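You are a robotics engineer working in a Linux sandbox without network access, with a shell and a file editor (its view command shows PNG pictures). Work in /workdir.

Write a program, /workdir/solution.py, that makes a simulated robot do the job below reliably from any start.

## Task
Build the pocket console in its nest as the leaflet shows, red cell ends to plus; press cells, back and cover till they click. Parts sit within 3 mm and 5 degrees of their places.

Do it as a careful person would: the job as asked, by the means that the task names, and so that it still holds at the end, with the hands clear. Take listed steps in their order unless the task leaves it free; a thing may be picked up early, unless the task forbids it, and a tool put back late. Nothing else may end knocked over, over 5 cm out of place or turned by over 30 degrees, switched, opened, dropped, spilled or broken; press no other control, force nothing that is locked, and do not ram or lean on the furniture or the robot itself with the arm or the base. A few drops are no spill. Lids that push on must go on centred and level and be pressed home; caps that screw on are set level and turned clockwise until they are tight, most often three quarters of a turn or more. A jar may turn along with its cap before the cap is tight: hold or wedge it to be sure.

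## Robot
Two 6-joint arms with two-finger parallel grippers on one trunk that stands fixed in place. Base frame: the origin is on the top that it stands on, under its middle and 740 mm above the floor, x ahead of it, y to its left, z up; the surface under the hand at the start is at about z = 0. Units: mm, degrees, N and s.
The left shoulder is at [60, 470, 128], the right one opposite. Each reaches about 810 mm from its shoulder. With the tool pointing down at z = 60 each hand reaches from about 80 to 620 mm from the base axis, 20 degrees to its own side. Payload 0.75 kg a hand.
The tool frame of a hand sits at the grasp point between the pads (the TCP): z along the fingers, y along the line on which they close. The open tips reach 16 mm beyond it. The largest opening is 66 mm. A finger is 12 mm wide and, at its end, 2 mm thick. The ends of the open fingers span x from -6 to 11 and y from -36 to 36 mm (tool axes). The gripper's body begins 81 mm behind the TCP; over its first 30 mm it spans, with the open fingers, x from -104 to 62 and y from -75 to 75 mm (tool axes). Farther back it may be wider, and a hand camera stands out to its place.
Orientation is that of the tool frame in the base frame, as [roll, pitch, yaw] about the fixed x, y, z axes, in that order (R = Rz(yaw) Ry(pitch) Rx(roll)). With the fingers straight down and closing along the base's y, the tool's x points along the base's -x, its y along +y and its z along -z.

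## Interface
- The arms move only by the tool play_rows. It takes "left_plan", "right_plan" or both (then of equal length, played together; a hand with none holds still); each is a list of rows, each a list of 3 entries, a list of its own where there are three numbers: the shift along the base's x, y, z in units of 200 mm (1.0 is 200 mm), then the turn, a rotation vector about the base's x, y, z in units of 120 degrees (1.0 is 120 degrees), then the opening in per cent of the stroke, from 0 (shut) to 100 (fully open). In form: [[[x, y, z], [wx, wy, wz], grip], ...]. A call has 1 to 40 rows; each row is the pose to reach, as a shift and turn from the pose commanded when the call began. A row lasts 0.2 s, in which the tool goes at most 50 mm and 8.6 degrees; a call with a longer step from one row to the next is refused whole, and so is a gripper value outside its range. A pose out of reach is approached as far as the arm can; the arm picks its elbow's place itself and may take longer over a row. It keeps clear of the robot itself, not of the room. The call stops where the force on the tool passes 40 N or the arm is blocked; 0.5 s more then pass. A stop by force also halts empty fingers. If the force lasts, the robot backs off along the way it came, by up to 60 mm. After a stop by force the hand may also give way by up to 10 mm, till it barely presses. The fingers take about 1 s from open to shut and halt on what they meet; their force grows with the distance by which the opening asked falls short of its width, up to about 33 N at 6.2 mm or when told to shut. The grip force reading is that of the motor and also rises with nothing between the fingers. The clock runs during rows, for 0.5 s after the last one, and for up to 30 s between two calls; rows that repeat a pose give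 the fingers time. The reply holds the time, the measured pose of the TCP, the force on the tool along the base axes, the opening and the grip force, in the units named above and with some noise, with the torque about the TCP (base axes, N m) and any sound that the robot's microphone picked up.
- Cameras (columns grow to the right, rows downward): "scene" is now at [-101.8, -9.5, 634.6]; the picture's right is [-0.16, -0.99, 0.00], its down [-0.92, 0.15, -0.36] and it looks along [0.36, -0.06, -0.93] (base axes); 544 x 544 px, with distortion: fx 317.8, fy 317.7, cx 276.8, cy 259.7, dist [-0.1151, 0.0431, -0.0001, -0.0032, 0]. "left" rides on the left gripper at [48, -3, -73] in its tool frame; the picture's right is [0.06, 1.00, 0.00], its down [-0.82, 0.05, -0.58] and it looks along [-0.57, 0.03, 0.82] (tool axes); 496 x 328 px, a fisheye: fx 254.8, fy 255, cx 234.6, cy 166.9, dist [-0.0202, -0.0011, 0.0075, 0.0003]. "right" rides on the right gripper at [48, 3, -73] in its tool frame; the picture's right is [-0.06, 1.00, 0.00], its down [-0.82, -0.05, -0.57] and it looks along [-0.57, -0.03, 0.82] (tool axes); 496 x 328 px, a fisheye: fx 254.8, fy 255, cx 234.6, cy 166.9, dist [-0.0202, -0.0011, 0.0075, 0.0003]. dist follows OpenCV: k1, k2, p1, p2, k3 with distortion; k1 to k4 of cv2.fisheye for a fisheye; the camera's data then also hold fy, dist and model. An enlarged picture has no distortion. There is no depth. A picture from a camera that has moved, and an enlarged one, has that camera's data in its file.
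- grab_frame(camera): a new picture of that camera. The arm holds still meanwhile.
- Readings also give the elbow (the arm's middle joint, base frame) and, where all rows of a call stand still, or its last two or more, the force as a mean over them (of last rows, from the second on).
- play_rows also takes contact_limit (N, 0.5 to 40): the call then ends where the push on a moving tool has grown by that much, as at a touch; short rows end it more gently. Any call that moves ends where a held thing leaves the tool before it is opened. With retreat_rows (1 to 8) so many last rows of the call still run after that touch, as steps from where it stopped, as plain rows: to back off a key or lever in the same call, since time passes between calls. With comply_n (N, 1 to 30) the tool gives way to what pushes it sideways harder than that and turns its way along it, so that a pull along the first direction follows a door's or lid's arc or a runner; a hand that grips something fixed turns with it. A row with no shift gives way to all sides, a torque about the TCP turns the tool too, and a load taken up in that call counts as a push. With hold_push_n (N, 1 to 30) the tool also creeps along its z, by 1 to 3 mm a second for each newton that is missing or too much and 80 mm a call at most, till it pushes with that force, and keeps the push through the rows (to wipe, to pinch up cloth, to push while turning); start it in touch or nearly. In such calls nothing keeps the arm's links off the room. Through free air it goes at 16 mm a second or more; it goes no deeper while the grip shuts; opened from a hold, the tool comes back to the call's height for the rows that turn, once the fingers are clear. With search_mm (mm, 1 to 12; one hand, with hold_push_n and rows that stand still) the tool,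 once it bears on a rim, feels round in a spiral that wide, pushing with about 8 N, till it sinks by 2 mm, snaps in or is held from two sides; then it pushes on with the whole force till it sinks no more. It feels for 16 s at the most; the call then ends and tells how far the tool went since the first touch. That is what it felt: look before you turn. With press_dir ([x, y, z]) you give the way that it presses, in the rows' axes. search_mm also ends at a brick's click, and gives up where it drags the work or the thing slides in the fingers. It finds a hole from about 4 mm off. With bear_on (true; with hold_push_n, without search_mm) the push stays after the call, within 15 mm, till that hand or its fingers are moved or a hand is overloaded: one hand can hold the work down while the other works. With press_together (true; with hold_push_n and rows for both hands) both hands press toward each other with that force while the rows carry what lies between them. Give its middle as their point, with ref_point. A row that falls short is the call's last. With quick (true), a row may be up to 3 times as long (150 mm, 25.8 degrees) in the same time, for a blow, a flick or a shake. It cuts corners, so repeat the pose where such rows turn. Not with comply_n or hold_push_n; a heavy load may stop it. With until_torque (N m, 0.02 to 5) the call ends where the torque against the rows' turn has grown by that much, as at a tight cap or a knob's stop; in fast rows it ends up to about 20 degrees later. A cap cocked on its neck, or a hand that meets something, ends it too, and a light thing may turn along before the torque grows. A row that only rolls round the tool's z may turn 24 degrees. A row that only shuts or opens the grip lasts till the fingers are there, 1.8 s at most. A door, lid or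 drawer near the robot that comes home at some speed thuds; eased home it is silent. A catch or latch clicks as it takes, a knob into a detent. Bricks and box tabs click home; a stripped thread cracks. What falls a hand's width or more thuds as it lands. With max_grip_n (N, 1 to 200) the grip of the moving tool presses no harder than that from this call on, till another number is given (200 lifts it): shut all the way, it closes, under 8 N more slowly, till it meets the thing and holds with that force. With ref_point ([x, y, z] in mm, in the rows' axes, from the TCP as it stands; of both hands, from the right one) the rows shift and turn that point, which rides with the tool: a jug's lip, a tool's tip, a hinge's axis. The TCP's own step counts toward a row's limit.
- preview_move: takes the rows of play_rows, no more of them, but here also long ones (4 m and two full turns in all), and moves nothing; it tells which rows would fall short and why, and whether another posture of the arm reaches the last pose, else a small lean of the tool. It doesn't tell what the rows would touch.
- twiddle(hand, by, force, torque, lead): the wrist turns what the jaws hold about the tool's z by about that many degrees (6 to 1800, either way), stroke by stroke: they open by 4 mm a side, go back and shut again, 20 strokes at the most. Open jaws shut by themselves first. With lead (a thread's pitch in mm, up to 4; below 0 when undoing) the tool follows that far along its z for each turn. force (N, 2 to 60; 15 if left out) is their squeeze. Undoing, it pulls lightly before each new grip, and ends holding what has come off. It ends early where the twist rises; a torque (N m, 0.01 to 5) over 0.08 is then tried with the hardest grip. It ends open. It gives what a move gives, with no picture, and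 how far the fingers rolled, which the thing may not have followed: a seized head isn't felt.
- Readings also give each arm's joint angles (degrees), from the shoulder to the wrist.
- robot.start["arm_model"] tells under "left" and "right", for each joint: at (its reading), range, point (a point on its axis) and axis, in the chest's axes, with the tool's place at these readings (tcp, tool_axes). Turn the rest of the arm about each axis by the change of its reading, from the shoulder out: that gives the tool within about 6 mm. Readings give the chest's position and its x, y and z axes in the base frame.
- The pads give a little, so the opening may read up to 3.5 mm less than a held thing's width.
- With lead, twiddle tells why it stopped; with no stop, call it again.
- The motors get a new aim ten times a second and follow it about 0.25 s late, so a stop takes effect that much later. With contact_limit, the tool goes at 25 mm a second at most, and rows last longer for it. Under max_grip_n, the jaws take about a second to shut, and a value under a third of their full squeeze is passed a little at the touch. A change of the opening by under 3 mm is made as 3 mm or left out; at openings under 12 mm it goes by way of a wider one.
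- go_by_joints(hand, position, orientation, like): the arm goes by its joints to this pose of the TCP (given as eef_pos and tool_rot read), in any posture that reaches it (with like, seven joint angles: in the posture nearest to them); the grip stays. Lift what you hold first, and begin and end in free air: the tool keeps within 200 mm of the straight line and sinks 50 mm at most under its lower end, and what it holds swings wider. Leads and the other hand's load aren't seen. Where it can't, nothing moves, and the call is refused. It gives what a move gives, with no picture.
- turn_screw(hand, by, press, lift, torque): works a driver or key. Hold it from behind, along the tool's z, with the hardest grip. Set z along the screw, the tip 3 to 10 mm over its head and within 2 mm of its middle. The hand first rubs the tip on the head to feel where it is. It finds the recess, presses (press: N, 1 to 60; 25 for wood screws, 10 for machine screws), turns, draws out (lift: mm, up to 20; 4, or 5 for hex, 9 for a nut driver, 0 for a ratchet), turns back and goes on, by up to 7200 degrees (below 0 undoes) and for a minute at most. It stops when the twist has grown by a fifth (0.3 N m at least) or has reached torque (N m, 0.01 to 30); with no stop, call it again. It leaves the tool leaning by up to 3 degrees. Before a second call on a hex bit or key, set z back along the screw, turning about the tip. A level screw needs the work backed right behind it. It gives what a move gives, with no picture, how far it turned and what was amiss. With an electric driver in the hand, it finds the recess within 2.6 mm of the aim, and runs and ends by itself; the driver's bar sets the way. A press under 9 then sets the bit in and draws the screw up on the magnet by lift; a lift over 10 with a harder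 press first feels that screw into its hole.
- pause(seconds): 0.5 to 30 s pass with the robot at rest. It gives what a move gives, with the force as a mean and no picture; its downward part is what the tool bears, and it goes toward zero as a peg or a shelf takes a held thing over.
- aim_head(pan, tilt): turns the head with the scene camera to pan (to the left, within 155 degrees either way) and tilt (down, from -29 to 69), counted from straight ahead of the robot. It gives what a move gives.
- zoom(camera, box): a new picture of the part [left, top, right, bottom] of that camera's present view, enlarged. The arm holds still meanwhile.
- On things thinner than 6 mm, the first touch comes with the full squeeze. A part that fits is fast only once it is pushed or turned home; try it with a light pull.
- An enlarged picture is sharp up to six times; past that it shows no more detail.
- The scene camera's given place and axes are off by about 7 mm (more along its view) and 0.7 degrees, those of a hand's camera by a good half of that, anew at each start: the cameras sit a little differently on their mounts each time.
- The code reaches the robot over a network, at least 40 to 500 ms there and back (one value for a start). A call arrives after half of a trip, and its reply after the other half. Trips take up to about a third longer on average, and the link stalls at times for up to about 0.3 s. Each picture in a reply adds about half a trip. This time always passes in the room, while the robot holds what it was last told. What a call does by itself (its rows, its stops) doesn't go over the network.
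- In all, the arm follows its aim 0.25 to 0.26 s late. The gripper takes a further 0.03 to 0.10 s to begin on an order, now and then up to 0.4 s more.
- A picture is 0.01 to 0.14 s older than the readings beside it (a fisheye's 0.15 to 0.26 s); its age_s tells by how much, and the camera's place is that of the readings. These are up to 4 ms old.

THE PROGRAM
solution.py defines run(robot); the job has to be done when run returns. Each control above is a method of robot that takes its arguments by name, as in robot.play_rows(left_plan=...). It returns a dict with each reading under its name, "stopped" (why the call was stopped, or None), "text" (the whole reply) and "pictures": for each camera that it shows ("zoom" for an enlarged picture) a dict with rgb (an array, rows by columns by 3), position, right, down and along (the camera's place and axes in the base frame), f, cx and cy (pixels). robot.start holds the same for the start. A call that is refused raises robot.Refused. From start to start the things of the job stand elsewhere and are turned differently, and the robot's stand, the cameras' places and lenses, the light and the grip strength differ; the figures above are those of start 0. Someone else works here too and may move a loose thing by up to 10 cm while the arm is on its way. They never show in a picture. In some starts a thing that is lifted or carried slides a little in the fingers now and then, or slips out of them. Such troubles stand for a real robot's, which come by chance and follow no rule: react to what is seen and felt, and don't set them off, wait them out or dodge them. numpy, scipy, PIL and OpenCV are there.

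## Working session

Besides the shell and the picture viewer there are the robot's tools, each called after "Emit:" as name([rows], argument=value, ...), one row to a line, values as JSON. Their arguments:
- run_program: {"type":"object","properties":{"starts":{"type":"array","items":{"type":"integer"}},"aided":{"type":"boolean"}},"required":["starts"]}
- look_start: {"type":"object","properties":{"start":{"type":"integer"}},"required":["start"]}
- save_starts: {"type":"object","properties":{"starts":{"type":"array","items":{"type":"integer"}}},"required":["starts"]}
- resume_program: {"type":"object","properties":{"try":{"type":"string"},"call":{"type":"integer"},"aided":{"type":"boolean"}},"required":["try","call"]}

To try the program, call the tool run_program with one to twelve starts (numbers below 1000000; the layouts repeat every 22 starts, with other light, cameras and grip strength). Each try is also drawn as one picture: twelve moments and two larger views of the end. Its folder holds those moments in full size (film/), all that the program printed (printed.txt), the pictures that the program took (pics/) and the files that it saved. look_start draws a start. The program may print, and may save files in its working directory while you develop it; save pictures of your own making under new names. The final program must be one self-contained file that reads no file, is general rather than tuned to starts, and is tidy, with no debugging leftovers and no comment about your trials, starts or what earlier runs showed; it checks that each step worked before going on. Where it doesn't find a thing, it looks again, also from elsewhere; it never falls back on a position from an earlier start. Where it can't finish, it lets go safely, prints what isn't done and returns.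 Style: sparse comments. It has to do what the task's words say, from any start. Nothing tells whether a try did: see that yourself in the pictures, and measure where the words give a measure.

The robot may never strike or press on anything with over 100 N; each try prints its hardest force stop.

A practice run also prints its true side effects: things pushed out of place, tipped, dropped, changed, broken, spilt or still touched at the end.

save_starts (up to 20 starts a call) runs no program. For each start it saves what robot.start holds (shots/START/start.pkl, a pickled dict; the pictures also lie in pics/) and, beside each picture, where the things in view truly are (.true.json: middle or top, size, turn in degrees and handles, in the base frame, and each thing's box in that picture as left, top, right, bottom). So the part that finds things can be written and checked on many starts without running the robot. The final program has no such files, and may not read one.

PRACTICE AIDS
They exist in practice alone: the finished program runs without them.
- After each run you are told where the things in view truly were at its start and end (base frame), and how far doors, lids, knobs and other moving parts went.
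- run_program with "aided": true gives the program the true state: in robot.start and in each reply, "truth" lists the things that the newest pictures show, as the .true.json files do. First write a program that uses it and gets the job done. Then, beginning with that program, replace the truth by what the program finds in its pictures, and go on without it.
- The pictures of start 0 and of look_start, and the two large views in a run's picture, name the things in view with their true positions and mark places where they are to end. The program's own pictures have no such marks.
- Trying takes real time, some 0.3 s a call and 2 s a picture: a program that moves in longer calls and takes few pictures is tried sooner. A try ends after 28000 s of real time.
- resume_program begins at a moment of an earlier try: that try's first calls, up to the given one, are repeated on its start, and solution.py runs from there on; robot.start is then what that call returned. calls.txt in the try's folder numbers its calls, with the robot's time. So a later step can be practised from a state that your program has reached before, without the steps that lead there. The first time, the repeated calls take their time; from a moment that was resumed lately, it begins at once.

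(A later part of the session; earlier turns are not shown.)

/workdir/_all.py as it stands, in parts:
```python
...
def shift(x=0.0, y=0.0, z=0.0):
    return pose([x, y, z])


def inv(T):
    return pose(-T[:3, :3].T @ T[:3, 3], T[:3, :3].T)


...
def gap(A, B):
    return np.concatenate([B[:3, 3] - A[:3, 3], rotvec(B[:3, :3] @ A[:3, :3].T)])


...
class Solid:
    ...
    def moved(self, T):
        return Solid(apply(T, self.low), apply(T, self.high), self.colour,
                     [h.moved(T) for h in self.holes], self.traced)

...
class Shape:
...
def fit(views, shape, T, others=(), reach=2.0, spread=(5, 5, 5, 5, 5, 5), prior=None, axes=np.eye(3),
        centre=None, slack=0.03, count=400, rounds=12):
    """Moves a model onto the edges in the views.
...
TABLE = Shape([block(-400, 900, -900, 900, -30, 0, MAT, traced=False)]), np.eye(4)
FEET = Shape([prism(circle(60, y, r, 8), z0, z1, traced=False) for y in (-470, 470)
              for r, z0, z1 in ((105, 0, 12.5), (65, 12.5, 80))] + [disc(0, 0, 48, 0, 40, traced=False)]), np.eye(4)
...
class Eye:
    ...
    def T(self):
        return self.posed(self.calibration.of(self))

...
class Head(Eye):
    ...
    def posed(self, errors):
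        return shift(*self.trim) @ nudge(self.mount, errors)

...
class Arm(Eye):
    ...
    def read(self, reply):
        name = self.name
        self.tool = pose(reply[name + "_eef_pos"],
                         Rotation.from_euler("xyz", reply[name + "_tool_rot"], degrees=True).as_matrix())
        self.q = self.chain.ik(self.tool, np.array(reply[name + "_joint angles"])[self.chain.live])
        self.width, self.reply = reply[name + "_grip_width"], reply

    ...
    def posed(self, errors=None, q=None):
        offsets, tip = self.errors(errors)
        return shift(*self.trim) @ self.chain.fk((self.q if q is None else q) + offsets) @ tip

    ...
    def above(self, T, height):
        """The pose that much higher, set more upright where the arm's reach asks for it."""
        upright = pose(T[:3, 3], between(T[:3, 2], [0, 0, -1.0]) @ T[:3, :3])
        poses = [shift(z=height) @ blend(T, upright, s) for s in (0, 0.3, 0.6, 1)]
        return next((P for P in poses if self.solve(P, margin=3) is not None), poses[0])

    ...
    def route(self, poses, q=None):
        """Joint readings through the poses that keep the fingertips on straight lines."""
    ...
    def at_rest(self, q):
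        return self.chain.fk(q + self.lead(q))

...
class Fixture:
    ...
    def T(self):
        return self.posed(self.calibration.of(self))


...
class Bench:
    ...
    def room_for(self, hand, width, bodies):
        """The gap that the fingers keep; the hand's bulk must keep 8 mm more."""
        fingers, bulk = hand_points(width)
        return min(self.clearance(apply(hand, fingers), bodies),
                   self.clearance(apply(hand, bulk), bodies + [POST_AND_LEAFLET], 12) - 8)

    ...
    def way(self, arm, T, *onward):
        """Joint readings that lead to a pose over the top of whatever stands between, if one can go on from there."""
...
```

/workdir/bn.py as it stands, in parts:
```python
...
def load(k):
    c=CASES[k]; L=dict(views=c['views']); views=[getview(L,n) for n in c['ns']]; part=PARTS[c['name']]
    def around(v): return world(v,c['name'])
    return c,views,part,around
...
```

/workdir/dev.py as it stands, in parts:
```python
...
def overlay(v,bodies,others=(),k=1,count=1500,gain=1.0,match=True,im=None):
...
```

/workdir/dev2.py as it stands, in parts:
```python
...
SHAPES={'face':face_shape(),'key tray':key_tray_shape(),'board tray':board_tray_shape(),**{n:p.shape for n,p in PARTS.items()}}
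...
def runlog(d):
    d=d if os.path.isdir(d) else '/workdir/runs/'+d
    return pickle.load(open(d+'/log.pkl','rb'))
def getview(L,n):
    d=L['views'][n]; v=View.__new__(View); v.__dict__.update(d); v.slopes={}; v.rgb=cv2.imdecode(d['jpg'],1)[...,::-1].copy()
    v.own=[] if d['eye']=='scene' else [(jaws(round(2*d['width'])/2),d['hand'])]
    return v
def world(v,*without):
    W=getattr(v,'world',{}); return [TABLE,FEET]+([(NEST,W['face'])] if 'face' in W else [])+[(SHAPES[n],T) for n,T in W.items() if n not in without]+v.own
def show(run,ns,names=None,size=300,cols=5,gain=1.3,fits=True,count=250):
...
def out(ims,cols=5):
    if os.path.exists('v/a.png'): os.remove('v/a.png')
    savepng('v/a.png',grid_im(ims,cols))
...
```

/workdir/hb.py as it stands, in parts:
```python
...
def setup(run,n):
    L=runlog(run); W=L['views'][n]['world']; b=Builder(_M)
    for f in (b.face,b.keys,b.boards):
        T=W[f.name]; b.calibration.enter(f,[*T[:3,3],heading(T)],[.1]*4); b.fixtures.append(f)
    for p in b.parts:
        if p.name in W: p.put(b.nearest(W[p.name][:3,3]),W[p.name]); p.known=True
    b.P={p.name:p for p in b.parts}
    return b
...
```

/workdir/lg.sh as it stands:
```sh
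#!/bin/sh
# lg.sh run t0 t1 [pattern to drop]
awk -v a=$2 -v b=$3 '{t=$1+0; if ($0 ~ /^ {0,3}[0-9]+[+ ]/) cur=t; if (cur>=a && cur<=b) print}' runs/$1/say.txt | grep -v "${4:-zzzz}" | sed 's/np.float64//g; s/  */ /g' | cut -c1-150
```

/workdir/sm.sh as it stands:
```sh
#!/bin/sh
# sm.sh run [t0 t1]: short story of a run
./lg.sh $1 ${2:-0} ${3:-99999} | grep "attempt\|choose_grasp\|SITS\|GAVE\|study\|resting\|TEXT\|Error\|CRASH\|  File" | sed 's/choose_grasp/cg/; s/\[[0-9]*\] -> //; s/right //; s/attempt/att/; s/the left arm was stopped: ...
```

View /workdir/v/a.png

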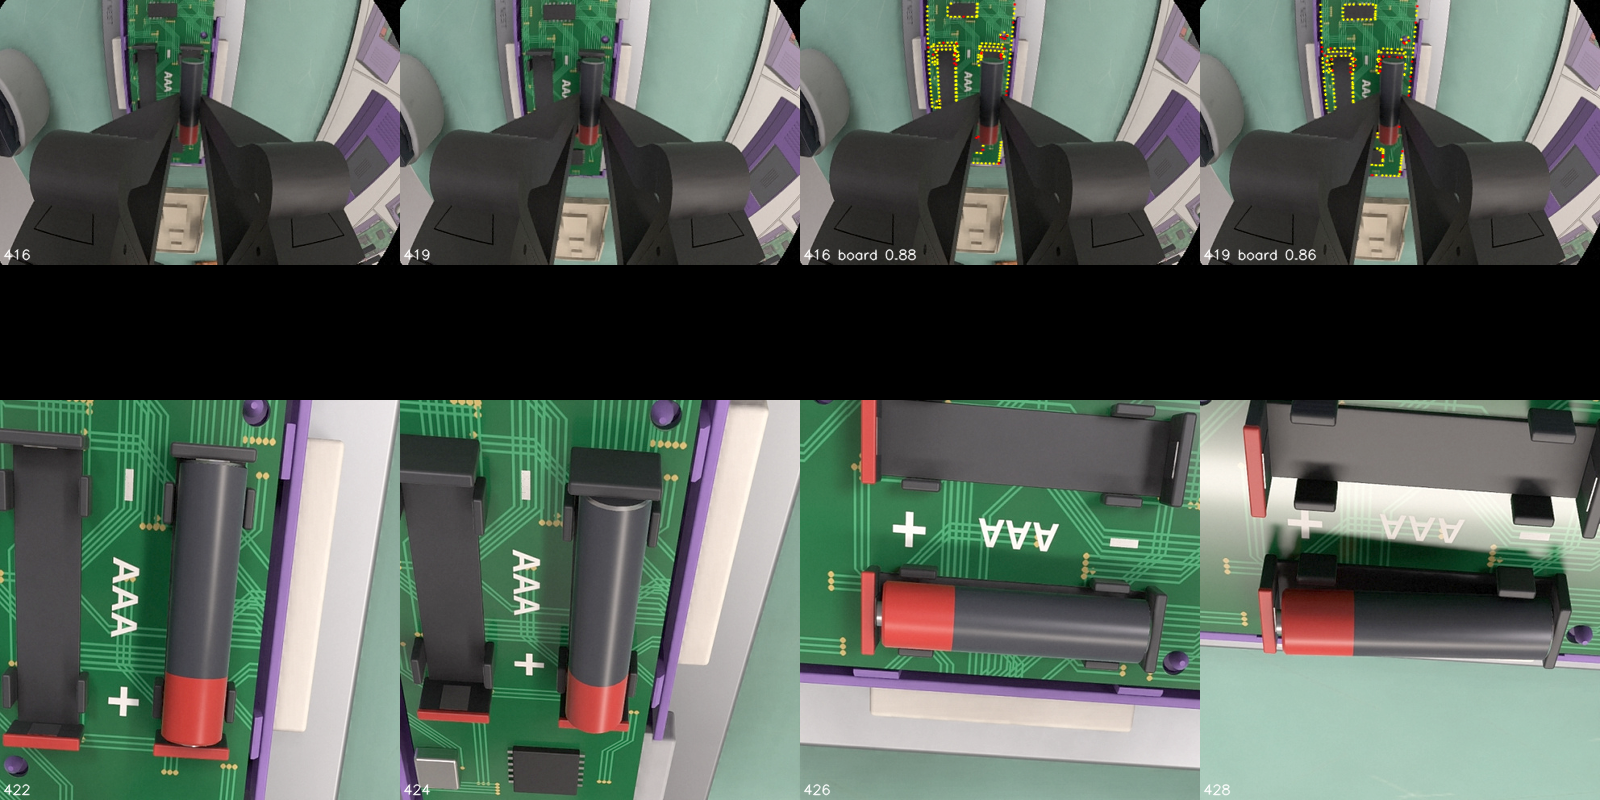

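```bash
cd /workdir && ls runs/021_start11 | head; cat runs/021_start11/printed.txt | head; cat > t.py <<'E'
exec(open('dev2.py').read())
L=runlog('021_start11')
ims=[]
for ns in ([422,424],[426,428],[430,432],[434,436]):
    vs=[getview(L,n) for n in ns]; W=vs[-1].world
    B=fit(vs,SHAPES['board'],W['board'],lambda v:world(v,'board'),2.0,(2,2,1,1,1,1),centre=[13,0,5],slack=0.5)
    print(ns,'board',B.score,gap(W['board']@shift(13,0,5),B.T@shift(13,0,5)))
    for z in (0,2,4):
        goal=B.T@shift(13,0,7.3)
        f=fit(vs,SHAPES['far cell'],shift(z=z)@goal,lambda v:world(v,'board','far cell')+[(SHAPES['board'],B.T)],2.0,(3,3,3,6,6,6),slack=0.1)
        print('   ',z,round(f.score,2),round(f.evidence,1),gap(goal,f.T))
    if ns[0] in(422,426):
        for v in vs: ims.append(overlay(v,[(SHAPES['board'],W['board']),(SHAPES['far cell'],W['board']@shift(13,0,7.3))],world(v,'board','far cell'),k=500/v.size[0],count=400,gain=1.6))
out(ims,4)
E
python t.py
```

```text
calls.txt
film
film.png
log.pkl
pics
printed.txt
say.txt
solution.py
gave up speaker the speaker was not found
gave up far cell the far cell does not stay in its seat
gave up near cell the left hand has no way to [205. 330. 170.]
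[422, 424] board 0.7481336197568854 [ 0.44  1.34  0.4  -0.07 -0.69  0.16]
    0 0.92 56.6 [ 0.14  0.4   1.77 -3.58  0.38 -0.57]
    2 0.92 56.4 [ 0.14  0.4   1.78 -3.57  0.68 -0.58]
    4 0.92 56.5 [ 0.14  0.41  1.79 -3.57  1.43 -0.61]
[426, 428] board 0.7952976256781865 [ 0.01  1.46  0.01  0.07 -0.35  0.01]
    0 0.79 57.8 [-0.29  0.49  3.8  -2.88  5.34 -0.57]
    2 0.58 21.9 [-1.53  0.49  3.58 -2.97  0.26 -0.36]
    4 0.9 66.8 [-0.26  0.48  2.27 -3.23 -1.41 -0.09]
[430, 432] board 0.7875574589744234 [ 0.1   1.04 -0.02  0.2  -0.36 -0.02]
    0 0.52 11.6 [-0.9   0.47  3.99 -3.52  0.32 -1.04]
    2 0.69 33.4 [-0.35  0.51  3.45 -3.21 -0.1  -0.16]
    4 0.83 69.9 [-0.09  0.46  2.04 -3.57 -5.89 -0.24]
[434, 436] board 0.7659865662499593 [ 0.06  1.17  0.12 -0.06 -0.25 -0.04]
    0 0.71 34.8 [-1.16  0.51  3.23 -2.86  0.48 -0.65]
    2 0.57 20.5 [-1.44  0.52  3.42 -2.82  0.29 -0.35]
    4 0.51 9.4 [-0.9   0.47  4.23 -3.49  0.   -1.04]
```

View /workdir/v/a.png

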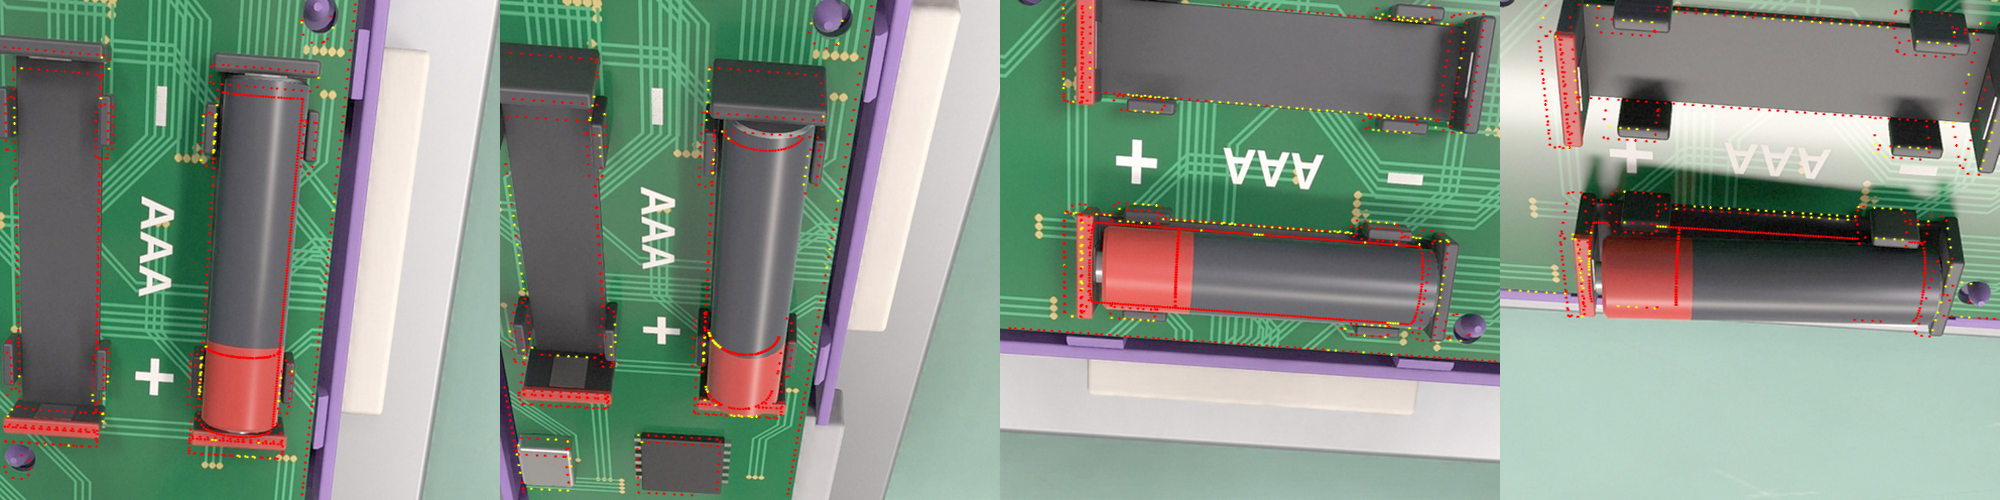

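```bash
cd /workdir && cat > t.py <<'E'
exec(open('dev2.py').read())
L=runlog('021_start11')
ims=[]
for n in (415,416,418,419):
    v=getview(L,n); W=v.world; F=W['face']
    B0=F@shift(0.5,-0.55,33.6)
    M=Shape(list(SHAPES['face'].solids)+[s.moved(inv(F)@B0) for s in SHAPES['board'].solids])
    c=shift(13,0,40)
    for dy in (-1.2,0,1.2):
        a=fit([v],SHAPES['board'],shift(0,dy)@B0,world(v,'board'),1.5,(1.5,1.5,.3,.5,.5,1),B0)
        b=fit([v],M,shift(0,dy)@F,world(v,'face','board'),1.5,(2,2,1.5,1,1,1),F,centre=[13,0,40])
        f=fit([v],SHAPES['face'],shift(0,dy)@F,world(v,'face'),1.5,(2,2,1.5,1,1,1),F,centre=[13,0,40])
        print(n,dy,'board %.2f %.0f'%(a.score,a.evidence),gap(B0@shift(13,0,7),a.T@shift(13,0,7))[:4],'merged %.2f %.0f'%(b.score,b.evidence),gap(F@c,b.T@c)[:4],'face %.2f'%f.score,gap(F@c,f.T@c)[:4])
    if n==419:
        ims.append(overlay(v,[(SHAPES['board'],a.T)],world(v,'board'),k=4,count=700,gain=1.6)[:800,700:1300])
        ims.append(overlay(v,[],k=4,gain=1.6)[:800,700:1300])
out(ims,4)
E
python t.py
```

```text
415 -1.2 board 0.87 186 [ 0.69  0.65 -0.19  0.21] merged 0.72 191 [ 0.48 -1.   -1.45  0.73] face 0.86 [ 0.43  0.63 -1.16  0.14]
415 0 board 0.88 201 [ 0.66  0.59 -0.27  0.18] merged 0.89 301 [ 0.57  0.46 -1.27 -0.01] face 0.87 [ 0.42  0.37 -1.17  0.15]
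415 1.2 board 0.86 187 [ 0.68  0.65 -0.26  0.24] merged 0.86 285 [ 0.51  0.44 -1.24 -0.1 ] face 0.87 [ 0.45  0.59 -1.19  0.18]
416 -1.2 board 0.86 192 [-0.04 -0.06 -0.03 -0.09] merged 0.88 311 [-0.06 -0.04 -0.19 -0.13] face 0.92 [-0.2   0.02  0.09 -0.76]
416 0 board 0.86 190 [-0.07 -0.06 -0.06 -0.05] merged 0.82 251 [-0.06 -0.04 -0.21 -0.14] face 0.93 [-0.11  0.05 -0.27  0.11]
416 1.2 board 0.87 190 [-0.07 -0.04 -0.03 -0.02] merged 0.88 298 [-0.08 -0.07 -0.33 -0.21] face 0.93 [-0.1   0.06 -0.29  0.16]
418 -1.2 board 0.89 196 [-0.49  0.09  0.05 -0.17] merged 0.88 281 [-0.46  0.13  0.11 -0.18] face 0.90 [-0.58  0.14  0.57 -0.78]
418 0 board 0.89 197 [-0.51  0.04  0.05 -0.17] merged 0.89 284 [-0.44  0.06  0.09 -0.36] face 0.88 [-0.58  0.13  0.56 -0.79]
418 1.2 board 0.89 189 [-0.5   0.06  0.04 -0.17] merged 0.87 273 [-0.38  0.09  0.11 -0.23] face 0.92 [-0.6   0.12  0.53 -0.6 ]
419 -1.2 board 0.85 187 [ 0.08 -1.18 -0.1  -0.14] merged 0.84 246 [ 0.07 -1.2  -0.48 -0.45] face 0.86 [ 0.02 -1.03  0.04 -1.1 ]
419 0 board 0.87 189 [ 0.08 -1.15 -0.13 -0.18] merged 0.87 273 [ 0.1  -1.16 -0.46 -0.39] face 0.85 [ 0.01 -1.02  0.06 -1.11]
419 1.2 board 0.63 82 [ 0.13  0.74 -0.   -0.25] merged 0.87 275 [ 0.11 -1.14 -0.41 -0.45] face 0.85 [-0.01 -0.96  0.09 -1.1 ]
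```

View /workdir/v/a.png

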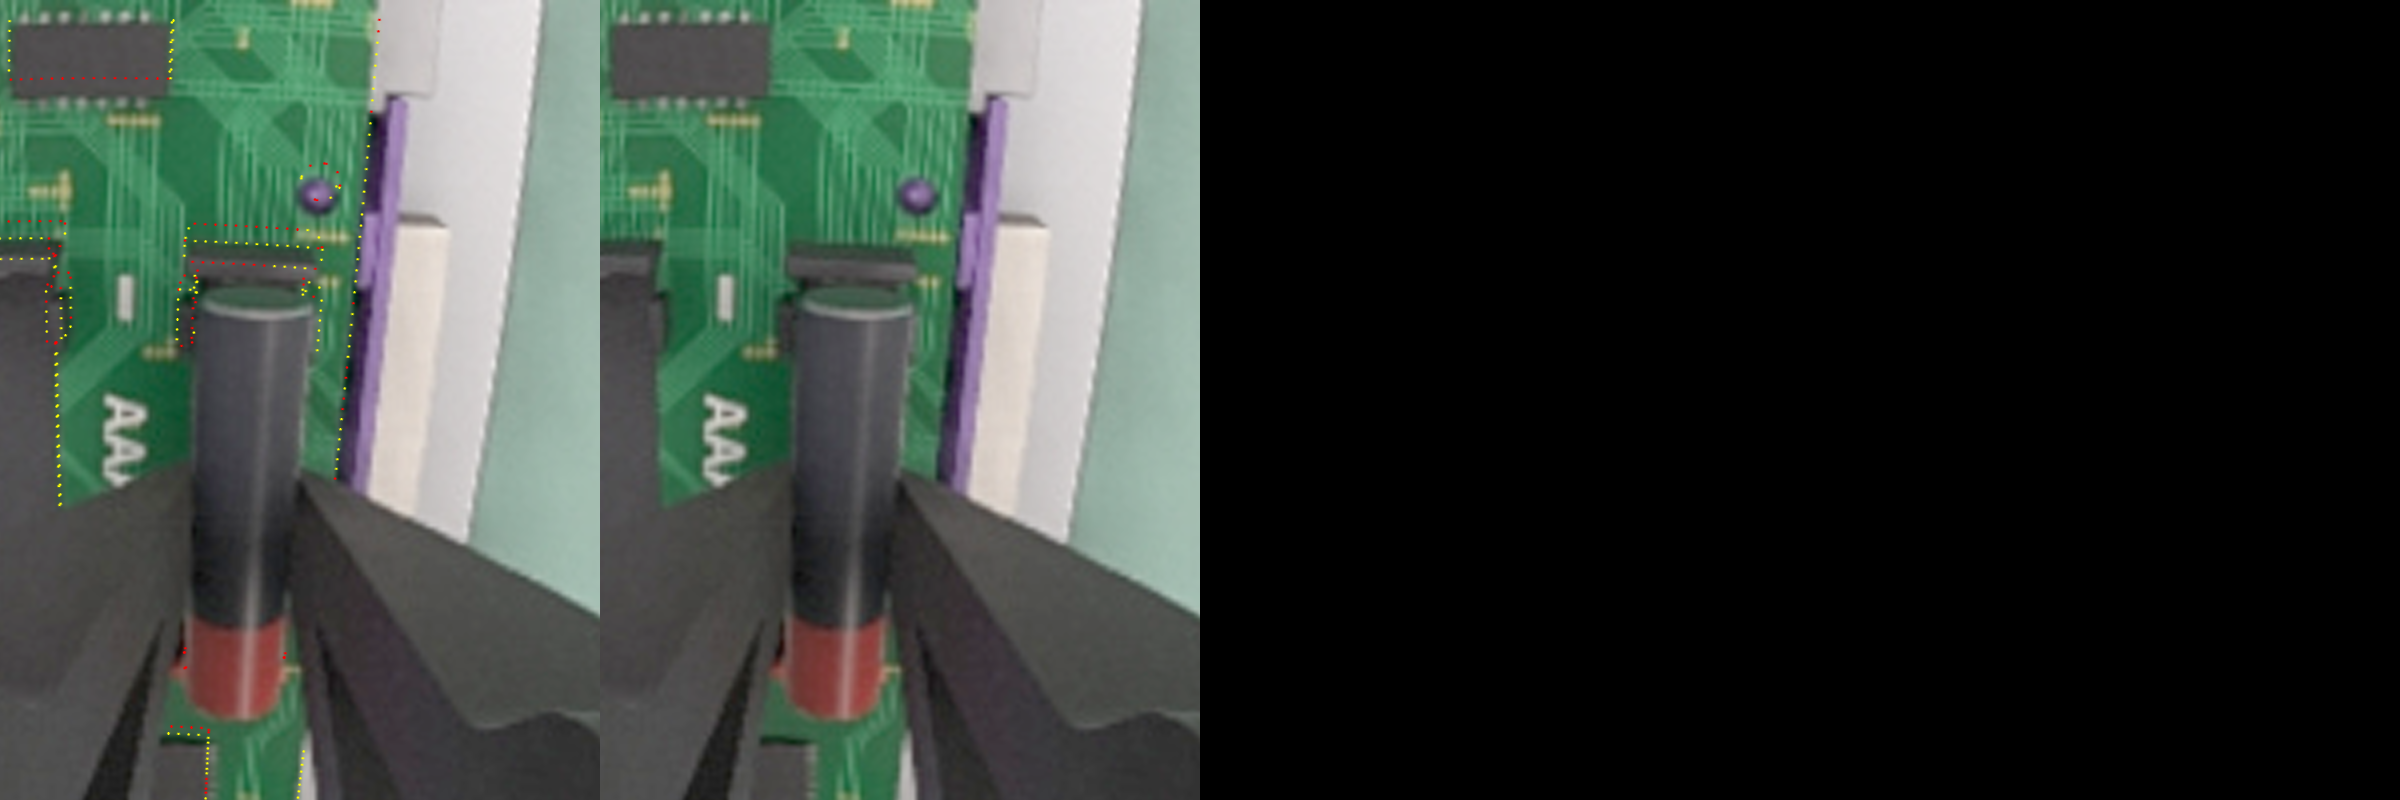

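```bash
cd /workdir && cat > t.py <<'E'
exec(open('dev2.py').read())
L=runlog('021_start11')
a,b,c=[getview(L,n) for n in (418,419,420)]
print(gap(a.T,b.T),gap(a.world['face'],b.world['face']), gap(a.hand,b.hand))
g=lambda v:cv2.cvtColor(v.rgb,cv2.COLOR_RGB2GRAY).astype(np.float32)
for box in ((20,80,200,280),(200,260,230,290),(0,100,330,420)):
    y0,y1,x0,x1=box; print(cv2.phaseCorrelate(g(a)[y0:y1,x0:x1],g(b)[y0:y1,x0:x1]))
for l in L['log']:
    if l['kind']=='fit' and l['views'][0] in (418,419): print(l['name'],l['views'],round(l['score'],2),gap(l['T0']@shift(13,0,40 if l['name']=='face' else 7),l['T']@shift(13,0,40 if l['name']=='face' else 7)))
E
python t.py; grep -n "grab_frame\|zoom" runs/021_start11/calls.txt | sed -n 418,421p | cut -c1-200; python - <<'E'
import json,glob
fs=sorted(glob.glob('/workdir/runs/021_start11/pics/*.json'))
print(len(fs))
for f in fs[415:428]:
    d=json.load(open(f)); print(f[-16:],d.get('position'),d.get('age_s'))
E
```

```text
[ 0.52 -0.05 -0.5   0.05  0.02 -0.01] [-0.1   0.2   0.01  0.    0.    0.04] [ 0.49  0.03 -0.54  0.05  0.02 -0.01]
((-0.19814312068749018, 2.610658753256505), 0.7287049508094787)
((0.04379592949955935, 0.8427309915394012), 0.9228598721822103)
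((-0.2095063487593407, 0.2775853389862064), 0.6920951751338111)
face [418] 0.87 [-0.59  0.16  0.54 -0.72 -0.21  0.3 ]
board [419] 0.86 [ 0.15 -1.08 -0.18 -0.08  0.08 -0.01]
1379:1379 2141.1 s zoom
1392:1392 2156.1 s grab_frame
1393:1393 2156.7 s grab_frame
1394:1394 2157.2 s zoom
512
cs/542_zoom.json [175.5, -176.0, 121.9] 0.176
s/545_right.json [105.2, -175.7, 97.5] 0.169
cs/546_zoom.json [105.2, -175.7, 97.6] 0.181
s/549_right.json [245.9, -263.9, 96.5] 0.198
cs/550_zoom.json [245.9, -263.9, 96.5] 0.197
s/554_right.json [152.1, -276.6, 219.7] 0.171
s/557_right.json [5.3, -311.5, 122.7] 0.197
cs/558_zoom.json [5.3, -311.5, 122.7] 0.179
s/561_right.json [-63.3, -292.8, 80.1] 0.185
cs/562_zoom.json [-63.3, -292.8, 80.1] 0.2
s/566_right.json [83.8, -218.9, 76.8] 0.19
cs/567_zoom.json [83.8, -218.9, 76.8] 0.178
s/571_right.json [120.3, -268.6, 217.2] 0.17
```

```bash
cd /workdir && python - <<'E'
import json,glob,numpy as np,os
D=[]
for r in sorted(glob.glob('/workdir/runs/02[01]_*')):
    fs=sorted(glob.glob(r+'/pics/*.json'),key=lambda f:int(os.path.basename(f).split('_')[0]))
    prev=None
    for f in fs:
        if 'true' in f: continue
        d=json.load(open(f)); n=int(os.path.basename(f).split('_')[0])
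        if prev and n==prev[0]+1 and 'position' in d and 'position' in prev[1]:
            e=np.linalg.norm(np.subtract(d['position'],prev[1]['position']))
            if e<5 and d['position'][2]<400: D.append((e,r[-11:],n))
        prev=(n,d)
e=np.array([d[0] for d in D]); print(len(e),np.percentile(e,[50,75,90,95,99,100]))
print(sorted(D)[-12:])
E
sed -n 1378,1396p runs/021_start11/calls.txt | cut -c1-120 | tr '\n' ';'; python - <<'E'
import pickle
L=pickle.load(open('/workdir/runs/021_start11/log.pkl','rb'))
import numpy as np
np.set_printoptions(precision=2,suppress=True,linewidth=200)
for l in L['log']:
    if l['kind']=='read' and 2150<l['t']<2164: print(round(l['t'],1),l['T'][:3,3],l['q'],l['cmd'][:3,3])
E
```

```text
1556 [0.         0.1        0.14142136 0.14142136 0.3        0.73484692]
[(np.float64(0.4123105625617495), '/021_start1', 477), (np.float64(0.4123105625617702), '021_start11', 1143), (np.float64(0.41231056256177195), '020_start17', 519), (np.float64(0.42426406871193123), '020_start12', 117), (np.float64(0.45825756949557794), '021_start11', 1649), (np.float64(0.4582575694955828), '021_start11', 1460), (np.float64(0.5), '020_start15', 368), (np.float64(0.5099019513592787), '/020_start9', 730), (np.float64(0.5385164807134198), '/020_start5', 344), (np.float64(0.6), '/021_start6', 187), (np.float64(0.670820393249942), '/020_start9', 388), (np.float64(0.734846922834953), '021_start16', 1219)]
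1378 2140.6 s grab_frame;1379 2141.1 s zoom;1380 2141.5 s preview_move;1381 2143.5 s play_rows;1382 2144.7 s play_rows;1383 2145.9 s play_rows;1384 2147.2 s play_rows;1385 2148.4 s play_rows;1386 2149.6 s play_rows;1387 2150.8 s play_rows;1388 2152.1 s play_rows;1389 2153.3 s play_rows;1390 2154.6 s play_rows;1391 2155.8 s play_rows;1392 2156.1 s grab_frame;1393 2156.7 s grab_frame;1394 2157.2 s zoom;1395 2158.7 s play_rows;1396 2159.8 s play_rows;2150.8 [182.35  18.05  50.52] [ 71.83  25.55  84.94   6.97  69.32 -18.1 ] [183.61  17.25  75.38]
2152.1 [180.86  18.33  50.61] [ 71.98  25.57  84.91   7.    69.55 -17.94] [183.04  18.13  78.14]
2153.3 [183.05  18.51  50.39] [ 71.71  25.61  84.88   7.04  69.47 -18.24] [186.61  19.88  77.86]
2154.6 [180.88  17.84  50.46] [ 72.07  25.55  84.96   6.83  69.34 -17.81] [182.39  18.94  79.73]
2155.8 [181.78  18.74  50.41] [ 71.86  25.57  84.94   7.    69.53 -18.16] [185.53  20.17  80.03]
2158.7 [181.44  17.74  49.11] [ 72.05  25.57  85.08   6.87  69.11 -17.97] [182.6   18.69  76.75]
2159.8 [181.64  17.26  47.79] [ 72.    25.57  85.36   6.99  68.56 -18.12] [184.58  19.84  73.94]
2161.0 [182.55  18.18  46.49] [ 71.85  25.56  85.64   7.    68.32 -18.4 ] [184.45  20.24  72.2 ]
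2162.3 [181.7   19.01  44.55] [ 71.88  25.54  86.08   7.12  67.94 -18.47] [182.01  19.66  69.69]
2163.5 [181.66  18.68  44.04] [ 71.88  25.56  86.14   7.16  67.76 -18.51] [182.2   19.72  67.01]
```

```bash
cd /workdir && grep -l "grab_frame" exp/*.py | head; grep -rh "keys()" runs/00[0-3]*/printed.txt 2>/dev/null | head -3; for f in runs/00[0-2]*/printed.txt; do echo $f; head -c 700 $f; done | cut -c1-400 | head -30; sed -n 1,200p mock.py | grep -n "def grab_frame" -A12 | cut -c1-200
```

```text
exp/e11.py
exp/e2.py
exp/e5.py
exp/e6.py
runs/00[0-2]*/printed.txt
112:    def grab_frame(s,camera): return {'pictures':{camera:s.render(camera)}}
113-    def zoom(s,camera,box): json.dumps(box); return {'pictures':{'zoom':s.render(camera,box)}}
114-r=Robot()
115-if len(sys.argv)>3: MOCK=r; exec(open('/workdir/'+sys.argv[3]).read()); sys.exit()
116-t0=time.time(); G={'MOCK':r}; exec(compile(open(path).read(),path,'exec'),G)
117-try: G['run'](r)
118-finally:
119-    print('sim',round(r.t),'real',round(time.time()-t0))
120-    for p in r.parts:
121-        goal=(r.pose[p.base] if p.base in r.pose else p.base.T)@p.seat; d=gap(goal,p.like(r.pose[p],goal))
122-        if np.abs(d[:3]).max()<15: print(p.name,d.round(1),end='; ')head: cannot open 'runs/00[0-2]*/printed.txt' for reading: No such file or directory
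```

```bash
cd /workdir && ./lg.sh 021_start11 2285 2490 "obs\|align\|creep\|WALL" | cut -c1-170 | head -60
```

```text
 in hand #451 True [0.95, 0.97] [ 0.73 -0.05 0.08 0. 1.55 -0.17] at [ 0.58 -0.03 -2.37] hold z -2.33 w 9.2
 in hand #454 True [0.93, 0.92] [-0.03 -0.01 0.04 0. -0.26 0.07] at [ 0.55 -0.04 -2.33] hold z -2.33 w 9.2
2305+14 #454 guide <154.9 20.1 38.5 l177> [12] -> 2.75 [-0.11 0.55 -2.75] [1.2 0. 0.1]
2319+7 #454 let_go left board [5] -> None
2333 #458 SITS near cell 3.68 [ 0.27 0.83 3.68 -5.88 0.08 -0. ] [0.95, 0.95]
 EXTRA {'heard': 'snap'} None
 TEXT heard: snap
2344+15 #458 guide <154.9 21.8 44.0 l174> [12] -> 2.92 [ 0.28 0.37 -2.92] [1.1 0.3 0.2]
 push [ 0. 0.2 -0.1 0. 0. -0. ] z 46.82 f [ 2.9 -1.6 15.7] 0
 push [-0. 0. -0.1 -0. 0. -0. ] z 46.72 f [ 2.4 -8.1 21.5] 0
 push [ 0.03 0.07 0.03 -0.01 -0.1 -0. ] z 46.75 f [ 3.4 -7.3 26.1] 0
 push [-0.09 0.1 0.3 -0. -0. 0. ] z 47.05 f [-0.1 0.4 28.3] 0
 EXTRA {} stopped in row 3 (left hand): the force on the tool passed its limit at 40 N (the readings are from after the stop); the commanded pose is n
2333+34 #458 press left near cell [23] -> None
2375 #462 SITS near cell inf [-0.43 0.48 0.95 0.23 -0. -0.78] [0.48, 0.51]
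2375+23 #468 study near cell [154.9 21.2 44.53] [4] -> True
2375+23 #468 locate near cell [4] -> None
2417 #472 SITS near cell 0.4 [-0.35 -0.07 0.4 -0.29 0. 0.12] [0.78, 0.79]
2437+7 #472 guide <153.9 20.7 40.8 l180> [6] -> 6.28 [-0.26 1.25 -6.28] [ 0.1 -0. 0.4]
 push [-0.1 0. -0.1 -0. 0. -0. ] z 47.02 f [ 0.2 -0.2 9.8] 0
 push [ 0.02 -0.03 -0.07 -0.01 -0.1 -0. ] z 46.95 f [-0.5 3. 14.1] 0
 push [-0. 0. 0. 0. -0. -0.] z 46.95 f [ 0.1 -1. 21.2] 0
 push [ 0. 0.1 -0.1 0. 0. -0. ] z 46.85 f [-1.5 5.5 21.4] 0
 push [-0.08 -0.13 -0.07 -0.01 -0.1 -0. ] z 46.78 f [ 0.8 -2.6 32. ] 0
 push [ 0.03 0.23 0. 0.1 -0. 0. ] z 46.78 f [-2.2 7.9 30. ] 0
 EXTRA {} stopped in row 3 (left hand): the force on the tool passed its limit at 44 N (the readings are from after the stop); the commanded pose is n
2417+39 #472 press left near cell [21] -> None
2464 #476 SITS near cell 0.13 [-0.36 0.34 0.13 -0.37 0. 0.1 ] [0.53, 0.54]
2375+89 #476 attempt near cell [30] -> False
2472 #480 SITS near cell 0.3 [-0.42 0.14 0.3 -0.26 0. 0.19] [0.69, 0.71]
2472+0 #480 press left near cell [0] -> !! the left hand has no way to [154. 21. 56.]
2464+8 #480 attempt near cell [2] -> !! the left hand has no way to [154. 21. 56.]
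2472+6 #480 recover [2] -> None
2477+0 #480 look_round [0] -> !! the left hand has no way to [205. 330. 170.]
2477+2 #480 recover [1] -> None
2479+0 #480 look_round [0] -> !! the left hand has no way to [205. 330. 170.]
2479+0 #480 choose_grasp left back [0] -> (grip57.8/10 <0.0 0.0 8.0 l180> 66)
2490+5 #482 guide <218.9 243.2 13.0 l180> [4] -> 0.42 [-0.2 0.06 -0.42] [ 0.1 -0. 0.5]
 in hand #483 True [0.93, 0.92] [ 0.12 -0.11 -0.04 -0.2 -0.11 0.01] at [-0.12 -0.12 0.22] hold z 0.27 w 57.3
2479+23 #483 pick left back [13] -> None
 in hand #484 True [0.96, 0.96] [ 0.11 -0.08 3.67 -0.04 0.1 0.14] at [-0.01 -0.2 3.9 ] hold z 3.89 w 57.3
2479+70 #492 attempt back [36] -> True
2479+70 #492fit_in back [36] -> None
```

```bash
cd /workdir && cat hb.py; cat > t1.py <<'E'
b=setup('021_start11',480); a=b.left
print(a.T.round(2),a.q)
T=a.stand_by
print(b.room_for(a.T,66,[TABLE,FEET]))
for floor in (0,110,160):
    rises=[max(0,floor-P[2,3]) for P in (a.T,T)]
    up=[a.above(a.T,max(rises[0],20))]
    try:
        path=a.route(up+[T]); print(floor,np.round([b.room_for(a.posed(q=q),66,[TABLE,FEET]) for q in path],1))
    except NoWay as e: print(floor,e)
E
OMP_NUM_THREADS=1 python mock.py 11 x hb.py
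```

```text
_M=MOCK; _S=S; os.chdir('/workdir'); exec(open('dev2.py').read())
def setup(run,n):
    L=runlog(run); W=L['views'][n]['world']; b=Builder(_M)
    for f in (b.face,b.keys,b.boards):
        T=W[f.name]; b.calibration.enter(f,[*T[:3,3],heading(T)],[.1]*4); b.fixtures.append(f)
    for p in b.parts:
        if p.name in W: p.put(b.nearest(W[p.name][:3,3]),W[p.name]); p.known=True
    b.P={p.name:p for p in b.parts}
    return b
exec(open('t1.py').read())
[[ -1.     0.    -0.02 332.97]
 [ -0.     1.     0.01 110.96]
 [  0.02   0.01  -1.   213.83]
 [  0.     0.     0.     1.  ]] [52.37 20.07 62.4   0.06 98.33 52.32]
4.0
0 [4. 4. 4. 4. 4. 4. 4. 4. 4. 4. 4. 4. 4.]
110 [4. 4. 4. 4. 4. 4. 4. 4. 4. 4. 4. 4. 4.]
160 [4. 4. 4. 4. 4. 4. 4. 4. 4. 4. 4. 4. 4.]
```

```bash
cd /workdir && cat > t1.py <<'E'
b=setup('021_start11',480); a=b.left
a.q=runlog('021_start11')['views'][480]['q']; a.command=a.at_rest(a.q)
print(a.T.round(2),a.q)
T=a.stand_by
print(b.room_for(a.T,66,[TABLE,FEET]))
for floor in (0,110,160):
    rises=[max(0,floor-P[2,3]) for P in (a.T,T)]
    up=[a.above(a.T,max(rises[0],20))]
    try:
        path=a.route(up+[T]); print(floor,np.round([b.room_for(a.posed(q=q),66,[TABLE,FEET]) for q in path],1))
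    except NoWay as e: print(floor,e)
E
OMP_NUM_THREADS=1 python mock.py 11 x hb.py
```

```text
[[ -0.47  -0.88   0.05 145.  ]
 [ -0.84   0.46   0.3   14.81]
 [ -0.29   0.1   -0.95  76.07]
 [  0.     0.     0.     1.  ]] [ 81.74  36.91  62.82  -5.62  97.49 143.49]
4.0
0 [4. 4. 4. 4. 4. 4. 4. 4. 4. 4. 4. 4. 4. 4. 4. 4. 4. 4.]
110 [4. 4. 4. 4. 4. 4. 4. 4. 4. 4. 4. 4. 4. 4. 4. 4. 4. 4. 4.]
160 [4. 4. 4. 4. 4. 4. 4. 4. 4. 4. 4. 4. 4. 4. 4. 4. 4. 4. 4. 4.]
```

```bash
cd /workdir && n=$(grep -n "^2472 .*SITS" runs/021_start11/say.txt | cut -d: -f1); sed -n "$n,+12p" runs/021_start11/say.txt | cut -c1-200; grep -n " 247[0-9]\.[0-9] s" runs/021_start11/calls.txt | cut -c1-100 | tr '\n' ';'; grep -c ORACLE runs/021_start11/say.txt; grep -n "def way" -A22 runs/021_start11/solution.py | tail -9
```

```text
2472    #480   SITS near cell 0.3 [-0.42  0.14  0.3  -0.26  0.    0.19] [0.69, 0.71]
2472+0  #480  press left near cell [0] -> !! the left hand has no way to [154.  21.  56.]
2464+8  #480 attempt near cell [2] -> !! the left hand has no way to [154.  21.  56.]
2472+6  #480 recover [2] -> None
2477+0  #480 look_round [0] -> !! the left hand has no way to [205. 330. 170.]
2477+2  #480 recover [1] -> None
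2479+0  #480 look_round [0] -> !! the left hand has no way to [205. 330. 170.]
     WALL 3439 cpu 236
2255+224#480fit_in near cell [103] -> !! the left hand has no way to [205. 330. 170.]
GAVE UP near cell the left hand has no way to [205. 330. 170.]
2479+0  #480   choose_grasp left back [0] -> (grip57.8/10 <0.0 0.0 8.0 l180> 66)
2485    #481   obs left board tray 0.84 238 [ 0.72 -0.5   0.11  0.09  0.37  0.01] [-0.64 -0.15  0.38]
2487+0  #482   align <218.9 243.2 13.0 l180> [0] -> None [ -0.49  -0.21 -13.29] [0.1 0.  0.2]
1634:1634 2471.6 s play_rows;1635:1635 2471.8 s grab_frame;1636:1636 2472.4 s zoom;1637:1637 2475.8 s play_rows;1638:1638 2477.4 s play_rows;1639:1639 2479.0 s play_rows;20
1372-                rooms = [self.room_for(arm.posed(q=q), round(arm.width), [TABLE, FEET]) for q in [arm.q] + path]
1373-                if min(rooms) > min(rooms[0], rooms[-1], 2) - 1 and arm.can_follow(path + arm.route(onward, path[-1])):
1374-                    return path
1375-        return None
1376-
1377-    def travel(self, arm, T):
1378-        path = self.way(arm, T)
1379-        if path is None:
1380-            raise NoWay(f"the {arm.name} hand has no way to {np.round(T[:3, 3])}")
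```

```bash
cd /workdir && cat > t1.py <<'E'
b=setup('021_start11',480); a=b.left
V=runlog('021_start11')['views'][480]
a.q=V['q']; a.command=a.at_rest(a.q)
print(gap(a.T,V['hand']),V['hand'][:3,3], V['q'])
from scipy.optimize import least_squares
L=runlog('021_start11'); Vs=[v for n,v in L['views'].items() if v['eye']=='left' and n>440]
r=least_squares(lambda e:np.r_[np.concatenate([gap(a.posed(e,v['q']),v['hand']) for v in Vs]),0.1*e],np.zeros(12)); print(r.x)
b.calibration.x[b.calibration.slots[a]]=r.x
T=a.stand_by
for floor in (0,110,160):
    rises=[max(0,floor-P[2,3]) for P in (a.T,T)]
    up=[a.above(a.T,max(rises[0],20))]
    try:
        path=a.route(up+[T]); print(floor,np.round([b.room_for(a.posed(q=q),66,[TABLE,FEET]) for q in path],1))
    except NoWay as e: print(floor,e)
print(b.way(a,T) is not None)
for p in b.parts: print(p.name,p.on and p.middle)
E
OMP_NUM_THREADS=1 python mock.py 11 x hb.py
```

```text
[ 0.79 -6.71 -0.13  0.09 -6.34 -2.85] [145.79   8.1   75.94] [ 81.74  36.91  62.82  -5.62  97.49 143.49]
[ 2.69  0.74 -0.66 -5.98 -0.69  0.5  -0.22  0.11  0.34  0.05 -0.16 -0.51]
0 [ 4.   4.  -2.3  4.   4.   4.   4.   4.   4.   4.   4.   4.   4.   4.   4.   4.   4.   4. ]
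110 [ 4.   4.   4.  -2.3  4.   4.   4.   4.   4.   4.   4.   4.   4.   4.   4.   4.   4.   4.   4. ]
160 [ 4.   4.   4.   4.  -2.3  4.   4.   4.   4.   4.   4.   4.   4.   4.   4.   4.   4.   4.   4. ]
False
speaker [ 149.54 -218.2     9.51]
screen [166.74  21.43  26.88]
teal key [176.68  62.93  23.26]
orange key [168.18  78.31  22.96]
cross key [163.35 -29.2   23.42]
left shoulder key [194.69  72.48  27.67]
right shoulder key [193.84 -31.41  27.46]
oval pad [172.33  70.38  29.32]
round pad [163.14 -29.02  29.38]
board [167.32  20.68  38.91]
far cell [178.9   22.29  44.37]
near cell [153.97  21.14  41.05]
back [218.7  242.79  13.24]
cover [ 75.77 302.7   16.04]
```

```bash
cd /workdir && ./sm.sh 021_start15 0 9999 125 | head -40; ./sm.sh 021_start9 0 9999 125 | head -24
```

```text
 16+56 #25 study speaker [ 26.49 -194.17 9.87] True
 72+0 #25 cg speaker (grip18/2.4 <0.6 0.0 3.5 l30> 26)
 102+0 #29 resting speaker <158.0 -262.0 13.8 l122>
 72+59 #30 att speaker None
 131+21 #36 study speaker [ 159.96 -262.32 7.65] True
 152+0 #36 cg speaker (grip18/2.4 <-0.6 -0.2 3.5 l30> 26)
 189+0 #40 resting speaker <157.9 -262.5 13.8 l122>
 131+90 #41 att speaker None
 221+22 #47 study speaker [ 155.16 -263.23 8.44] True
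 243+0 #47 cg speaker (grip18/2.4 <-0.6 -0.2 3.5 l30> 26)
 272+0 #51 resting speaker <157.2 -262.7 13.9 l122>
 221+84 #52 att speaker None
 306+21 #58 study speaker [ 153.63 -261.43 8.49] True
 327+0 #58 cg speaker (grip18/2.4 <-0.6 0.0 3.5 l30> 26)
 355+0 #62 resting speaker <156.7 -263.3 13.8 l122>
 306+82 #63 att speaker None
 388+21 #69 study speaker [ 154.68 -262.8 8.41] True
 409+0 #69 cg speaker (grip18/2.4 <-0.6 -0.2 3.5 l30> 26)
 438+0 #73 resting speaker <156.1 -263.6 12.9 l83>
 388+85 #74 att speaker None
GAVE UP speaker the speaker does not stay in its seat
 13+48 #25 study cross key [ 197.89 -285.52 10.04] True
 70+16 #37 study orange key [ 51.09 -207.34 10.22] True
 94+16 #49 study teal key [ 119.94 -224.67 10.43] True
 120+27 #61 study speaker [ 125.7 -365.24 10.4 ] True
 147+0 #61 cg speaker (grip18/2.4 <1.0 -0.6 1.7 l120> 22)
 147+30 #63 att speaker !! the arm was stopped: stopped in row 2 (right hand): the force on the tool passed its limit at 40 N
 185+28 #72 study speaker [ 127.01 -364.94 7.78] True
 213+0 #72 cg speaker (grip18/2.4 <1.0 -0.6 1.7 l120> 22)
 185+53 #74 att speaker !! the fingers did not get round the speaker
 245+28 #83 study speaker [ 127.49 -365.35 7.57] True
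 273+0 #83 cg speaker (grip18/2.4 <0.8 0.8 3.0 l60> 22)
 301+0 #87 resting speaker <156.6 -264.1 12.9 l75>
 245+92 #88 att speaker None
 337+25 #94 study speaker [ 153.08 -264.14 9.05] True
 362+0 #94 cg speaker (grip18/2.4 <-0.0 -0.6 3.5 l30> 26)
 384+0 #98 resting speaker <160.4 -260.6 14.2 l114>
 337+74 #99 att speaker None
 411+25 #105 study speaker [ 160.89 -260.09 8.78] True
 436+0 #105 cg speaker (grip18/2.4 <1.1 0.3 1.8 l120> 26)
 411+49 #107 att speaker !! the fingers did not get round the speaker
GAVE UP speaker the fingers did not get round the speaker
 468+0 #107 cg teal key (grip12.6/8.5 <0.0 0.0 6.9 l180> 21)
 539 #119 SITS teal key 1.1 [ 0.36 -0.04 0.12 -2.76 -1.83 -0. ] [0.74, 0.77]
 468+72 #119 att teal key True
```

```bash
cd /workdir && ./lg.sh 021_start6 280 640 "obs\|align\|WALL\|in hand" | cut -c1-150 | head -50; cat > t.py <<'E'
exec(open('dev2.py').read())
L=runlog('021_start6')
ns=[n for n,v in L['views'].items() if 86<=n<=121 and any(l['kind']=='fit' and l['name']=='screen' and n in l['views'] for l in L['log'])]
print(ns)
out(show(L,ns[:10],size=330),5)
E
python t.py
```

```text
 296+0 #86 choose_grasp right screen [0] -> (grip49.5/4.2 <0.0 0.0 2.5 l180> 54)
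 EXTRA {} stopped in row 2 (right hand): the force on the tool passed its limit at 47 N (the readings are from after the stop); the commanded pose is 
 309+7 #88 creep <190.5 -145.3 16.5 l161> [6] -> !! the right arm was stopped: stopped in row 2 (right hand): the force on the tool passed its limit a
 296+20 #88 pick right screen [8] -> !! the right arm was stopped: stopped in row 2 (right hand): the force on the tool passed its limit at 47 N (the 
 316+4 #88 recover [3] -> None
 320+3 #91 look_round [1] -> None
 324+19 #97 study screen [ 190.48 -143.75 11.9 ] [4] -> True
 324+19 #97 locate screen [4] -> None
 342+0 #97 choose_grasp right screen [0] -> (grip49.5/4.2 <0.0 0.0 2.5 l180> 54)
 EXTRA {} stopped in row 2 (right hand): the force on the tool passed its limit at 46 N (the readings are from after the stop); the commanded pose is 
 353+11 #99 creep <190.6 -145.9 16.6 l160> [9] -> !! the right arm was stopped: stopped in row 2 (right hand): the force on the tool passed its limit 
 342+22 #99 pick right screen [11] -> !! the right arm was stopped: stopped in row 2 (right hand): the force on the tool passed its limit at 46 N (the
 324+40 #99 attempt screen [15] -> !! the right arm was stopped: stopped in row 2 (right hand): the force on the tool passed its limit at 46 N (the re
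 364+4 #99 recover [3] -> None
 368+8 #102 look_round [2] -> None
 376+19 #108 study screen [ 190.46 -144.36 12.14] [4] -> True
 376+19 #108 locate screen [4] -> None
 395+0 #108 choose_grasp right screen [0] -> (grip49.5/4.2 <0.0 0.0 2.5 l180> 54)
 EXTRA {} stopped in row 2 (right hand): the force on the tool passed its limit at 47 N (the readings are from after the stop); the commanded pose is 
 408+8 #110 creep <190.8 -145.1 16.3 l161> [7] -> !! the right arm was stopped: stopped in row 2 (right hand): the force on the tool passed its limit 
 395+21 #110 pick right screen [9] -> !! the right arm was stopped: stopped in row 2 (right hand): the force on the tool passed its limit at 47 N (the
 376+40 #110 attempt screen [13] -> !! the right arm was stopped: stopped in row 2 (right hand): the force on the tool passed its limit at 47 N (the r
 416+4 #110 recover [3] -> None
 420+3 #113 look_round [1] -> None
 423+20 #119 study screen [ 190.66 -143.58 11.76] [4] -> True
 423+20 #119 locate screen [4] -> None
 443+0 #119 choose_grasp right screen [0] -> (grip49.5/4.2 <0.0 0.0 2.5 l180> 54)
 454+4 #121 creep <190.1 -146.5 16.7 l161> [3] -> None [ 0.33 -0.1 -0.31] [-0.3 0.2 -0.1]
 458+8 #121 guide <190.0 -144.6 11.0 l161> [7] -> 3.01 [-0.49 0.48 -3.01] [-0.6 0.6 0.1]
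 443+23 #121 pick right screen [12] -> !! the fingers did not get round the screen
 423+43 #121 attempt screen [16] -> !! the fingers did not get round the screen
 466+3 #121recover [2] -> None
 477+0 #121 choose_grasp right teal key [0] -> (grip12.6/8.5 <-0.0 -0.3 6.9 l170> 21)
 488+1 #123 creep <76.8 -333.1 16.8 l169> [1] -> None [-0.18 0.29 -1.34] [-0.6 0.1 0.2]
 489+6 #123 guide <76.7 -334.2 10.9 l169> [5] -> -0.46 [-0.31 0.56 0.46] [-0.5 0.1 0.2]
 497+4 #124 guide <76.9 -335.1 15.5 l169> [3] -> -0.13 [ 0.24 -0.14 -0.13] [ 1. -0.1 0. ]
 477+26 #124 pick right teal key [13] -> None
 503+0 #125 seat right <9.0 42.0 16.8 l0> [0] -> !! the right hand has no way to [185. 12. 42.]
 477+26 #125 attempt teal key [13] -> !! the right hand has no way to [185. 12. 42.]
 507+0 #125 resting right teal key [0] -> <171.4 -263.5 4.1 l0>
 514+6 #126 guide <171.1 -264.1 10.4 l169> [5] -> 0.32 [ 0.08 0.77 -0.32] [-0.4 0.3 -0.1]
 522+4 #126 creep <171.7 -263.8 17.6 l169> [3] -> None [ 0.08 -0.58 1.11] [ 1.2 -0.8 -0.1]
 520+7 #126 let_go right key tray [5] -> None
 507+20 #126 set_down right [12] -> None
 503+24 #126 recover [14] -> None
 527+5 #129 look_round [1] -> None
 532+21 #135 study teal key [ 171.36 -264.07 9.95] [4] -> True
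 532+21 #135 locate teal key [4] -> None
 553+0 #135 choose_grasp right teal key [0] -> (grip12.6/8.5 <0.0 0.0 6.9 l180> 21)
 566+2 #137 creep <140.8 -260.3 17.0 l179> [2] -> None [ 0.11 0.15 -1.03] [-0.5 0.1 -0.2]
[86, 88, 93, 95, 97, 99, 104, 106, 108, 110, 115, 117, 119, 121]
```

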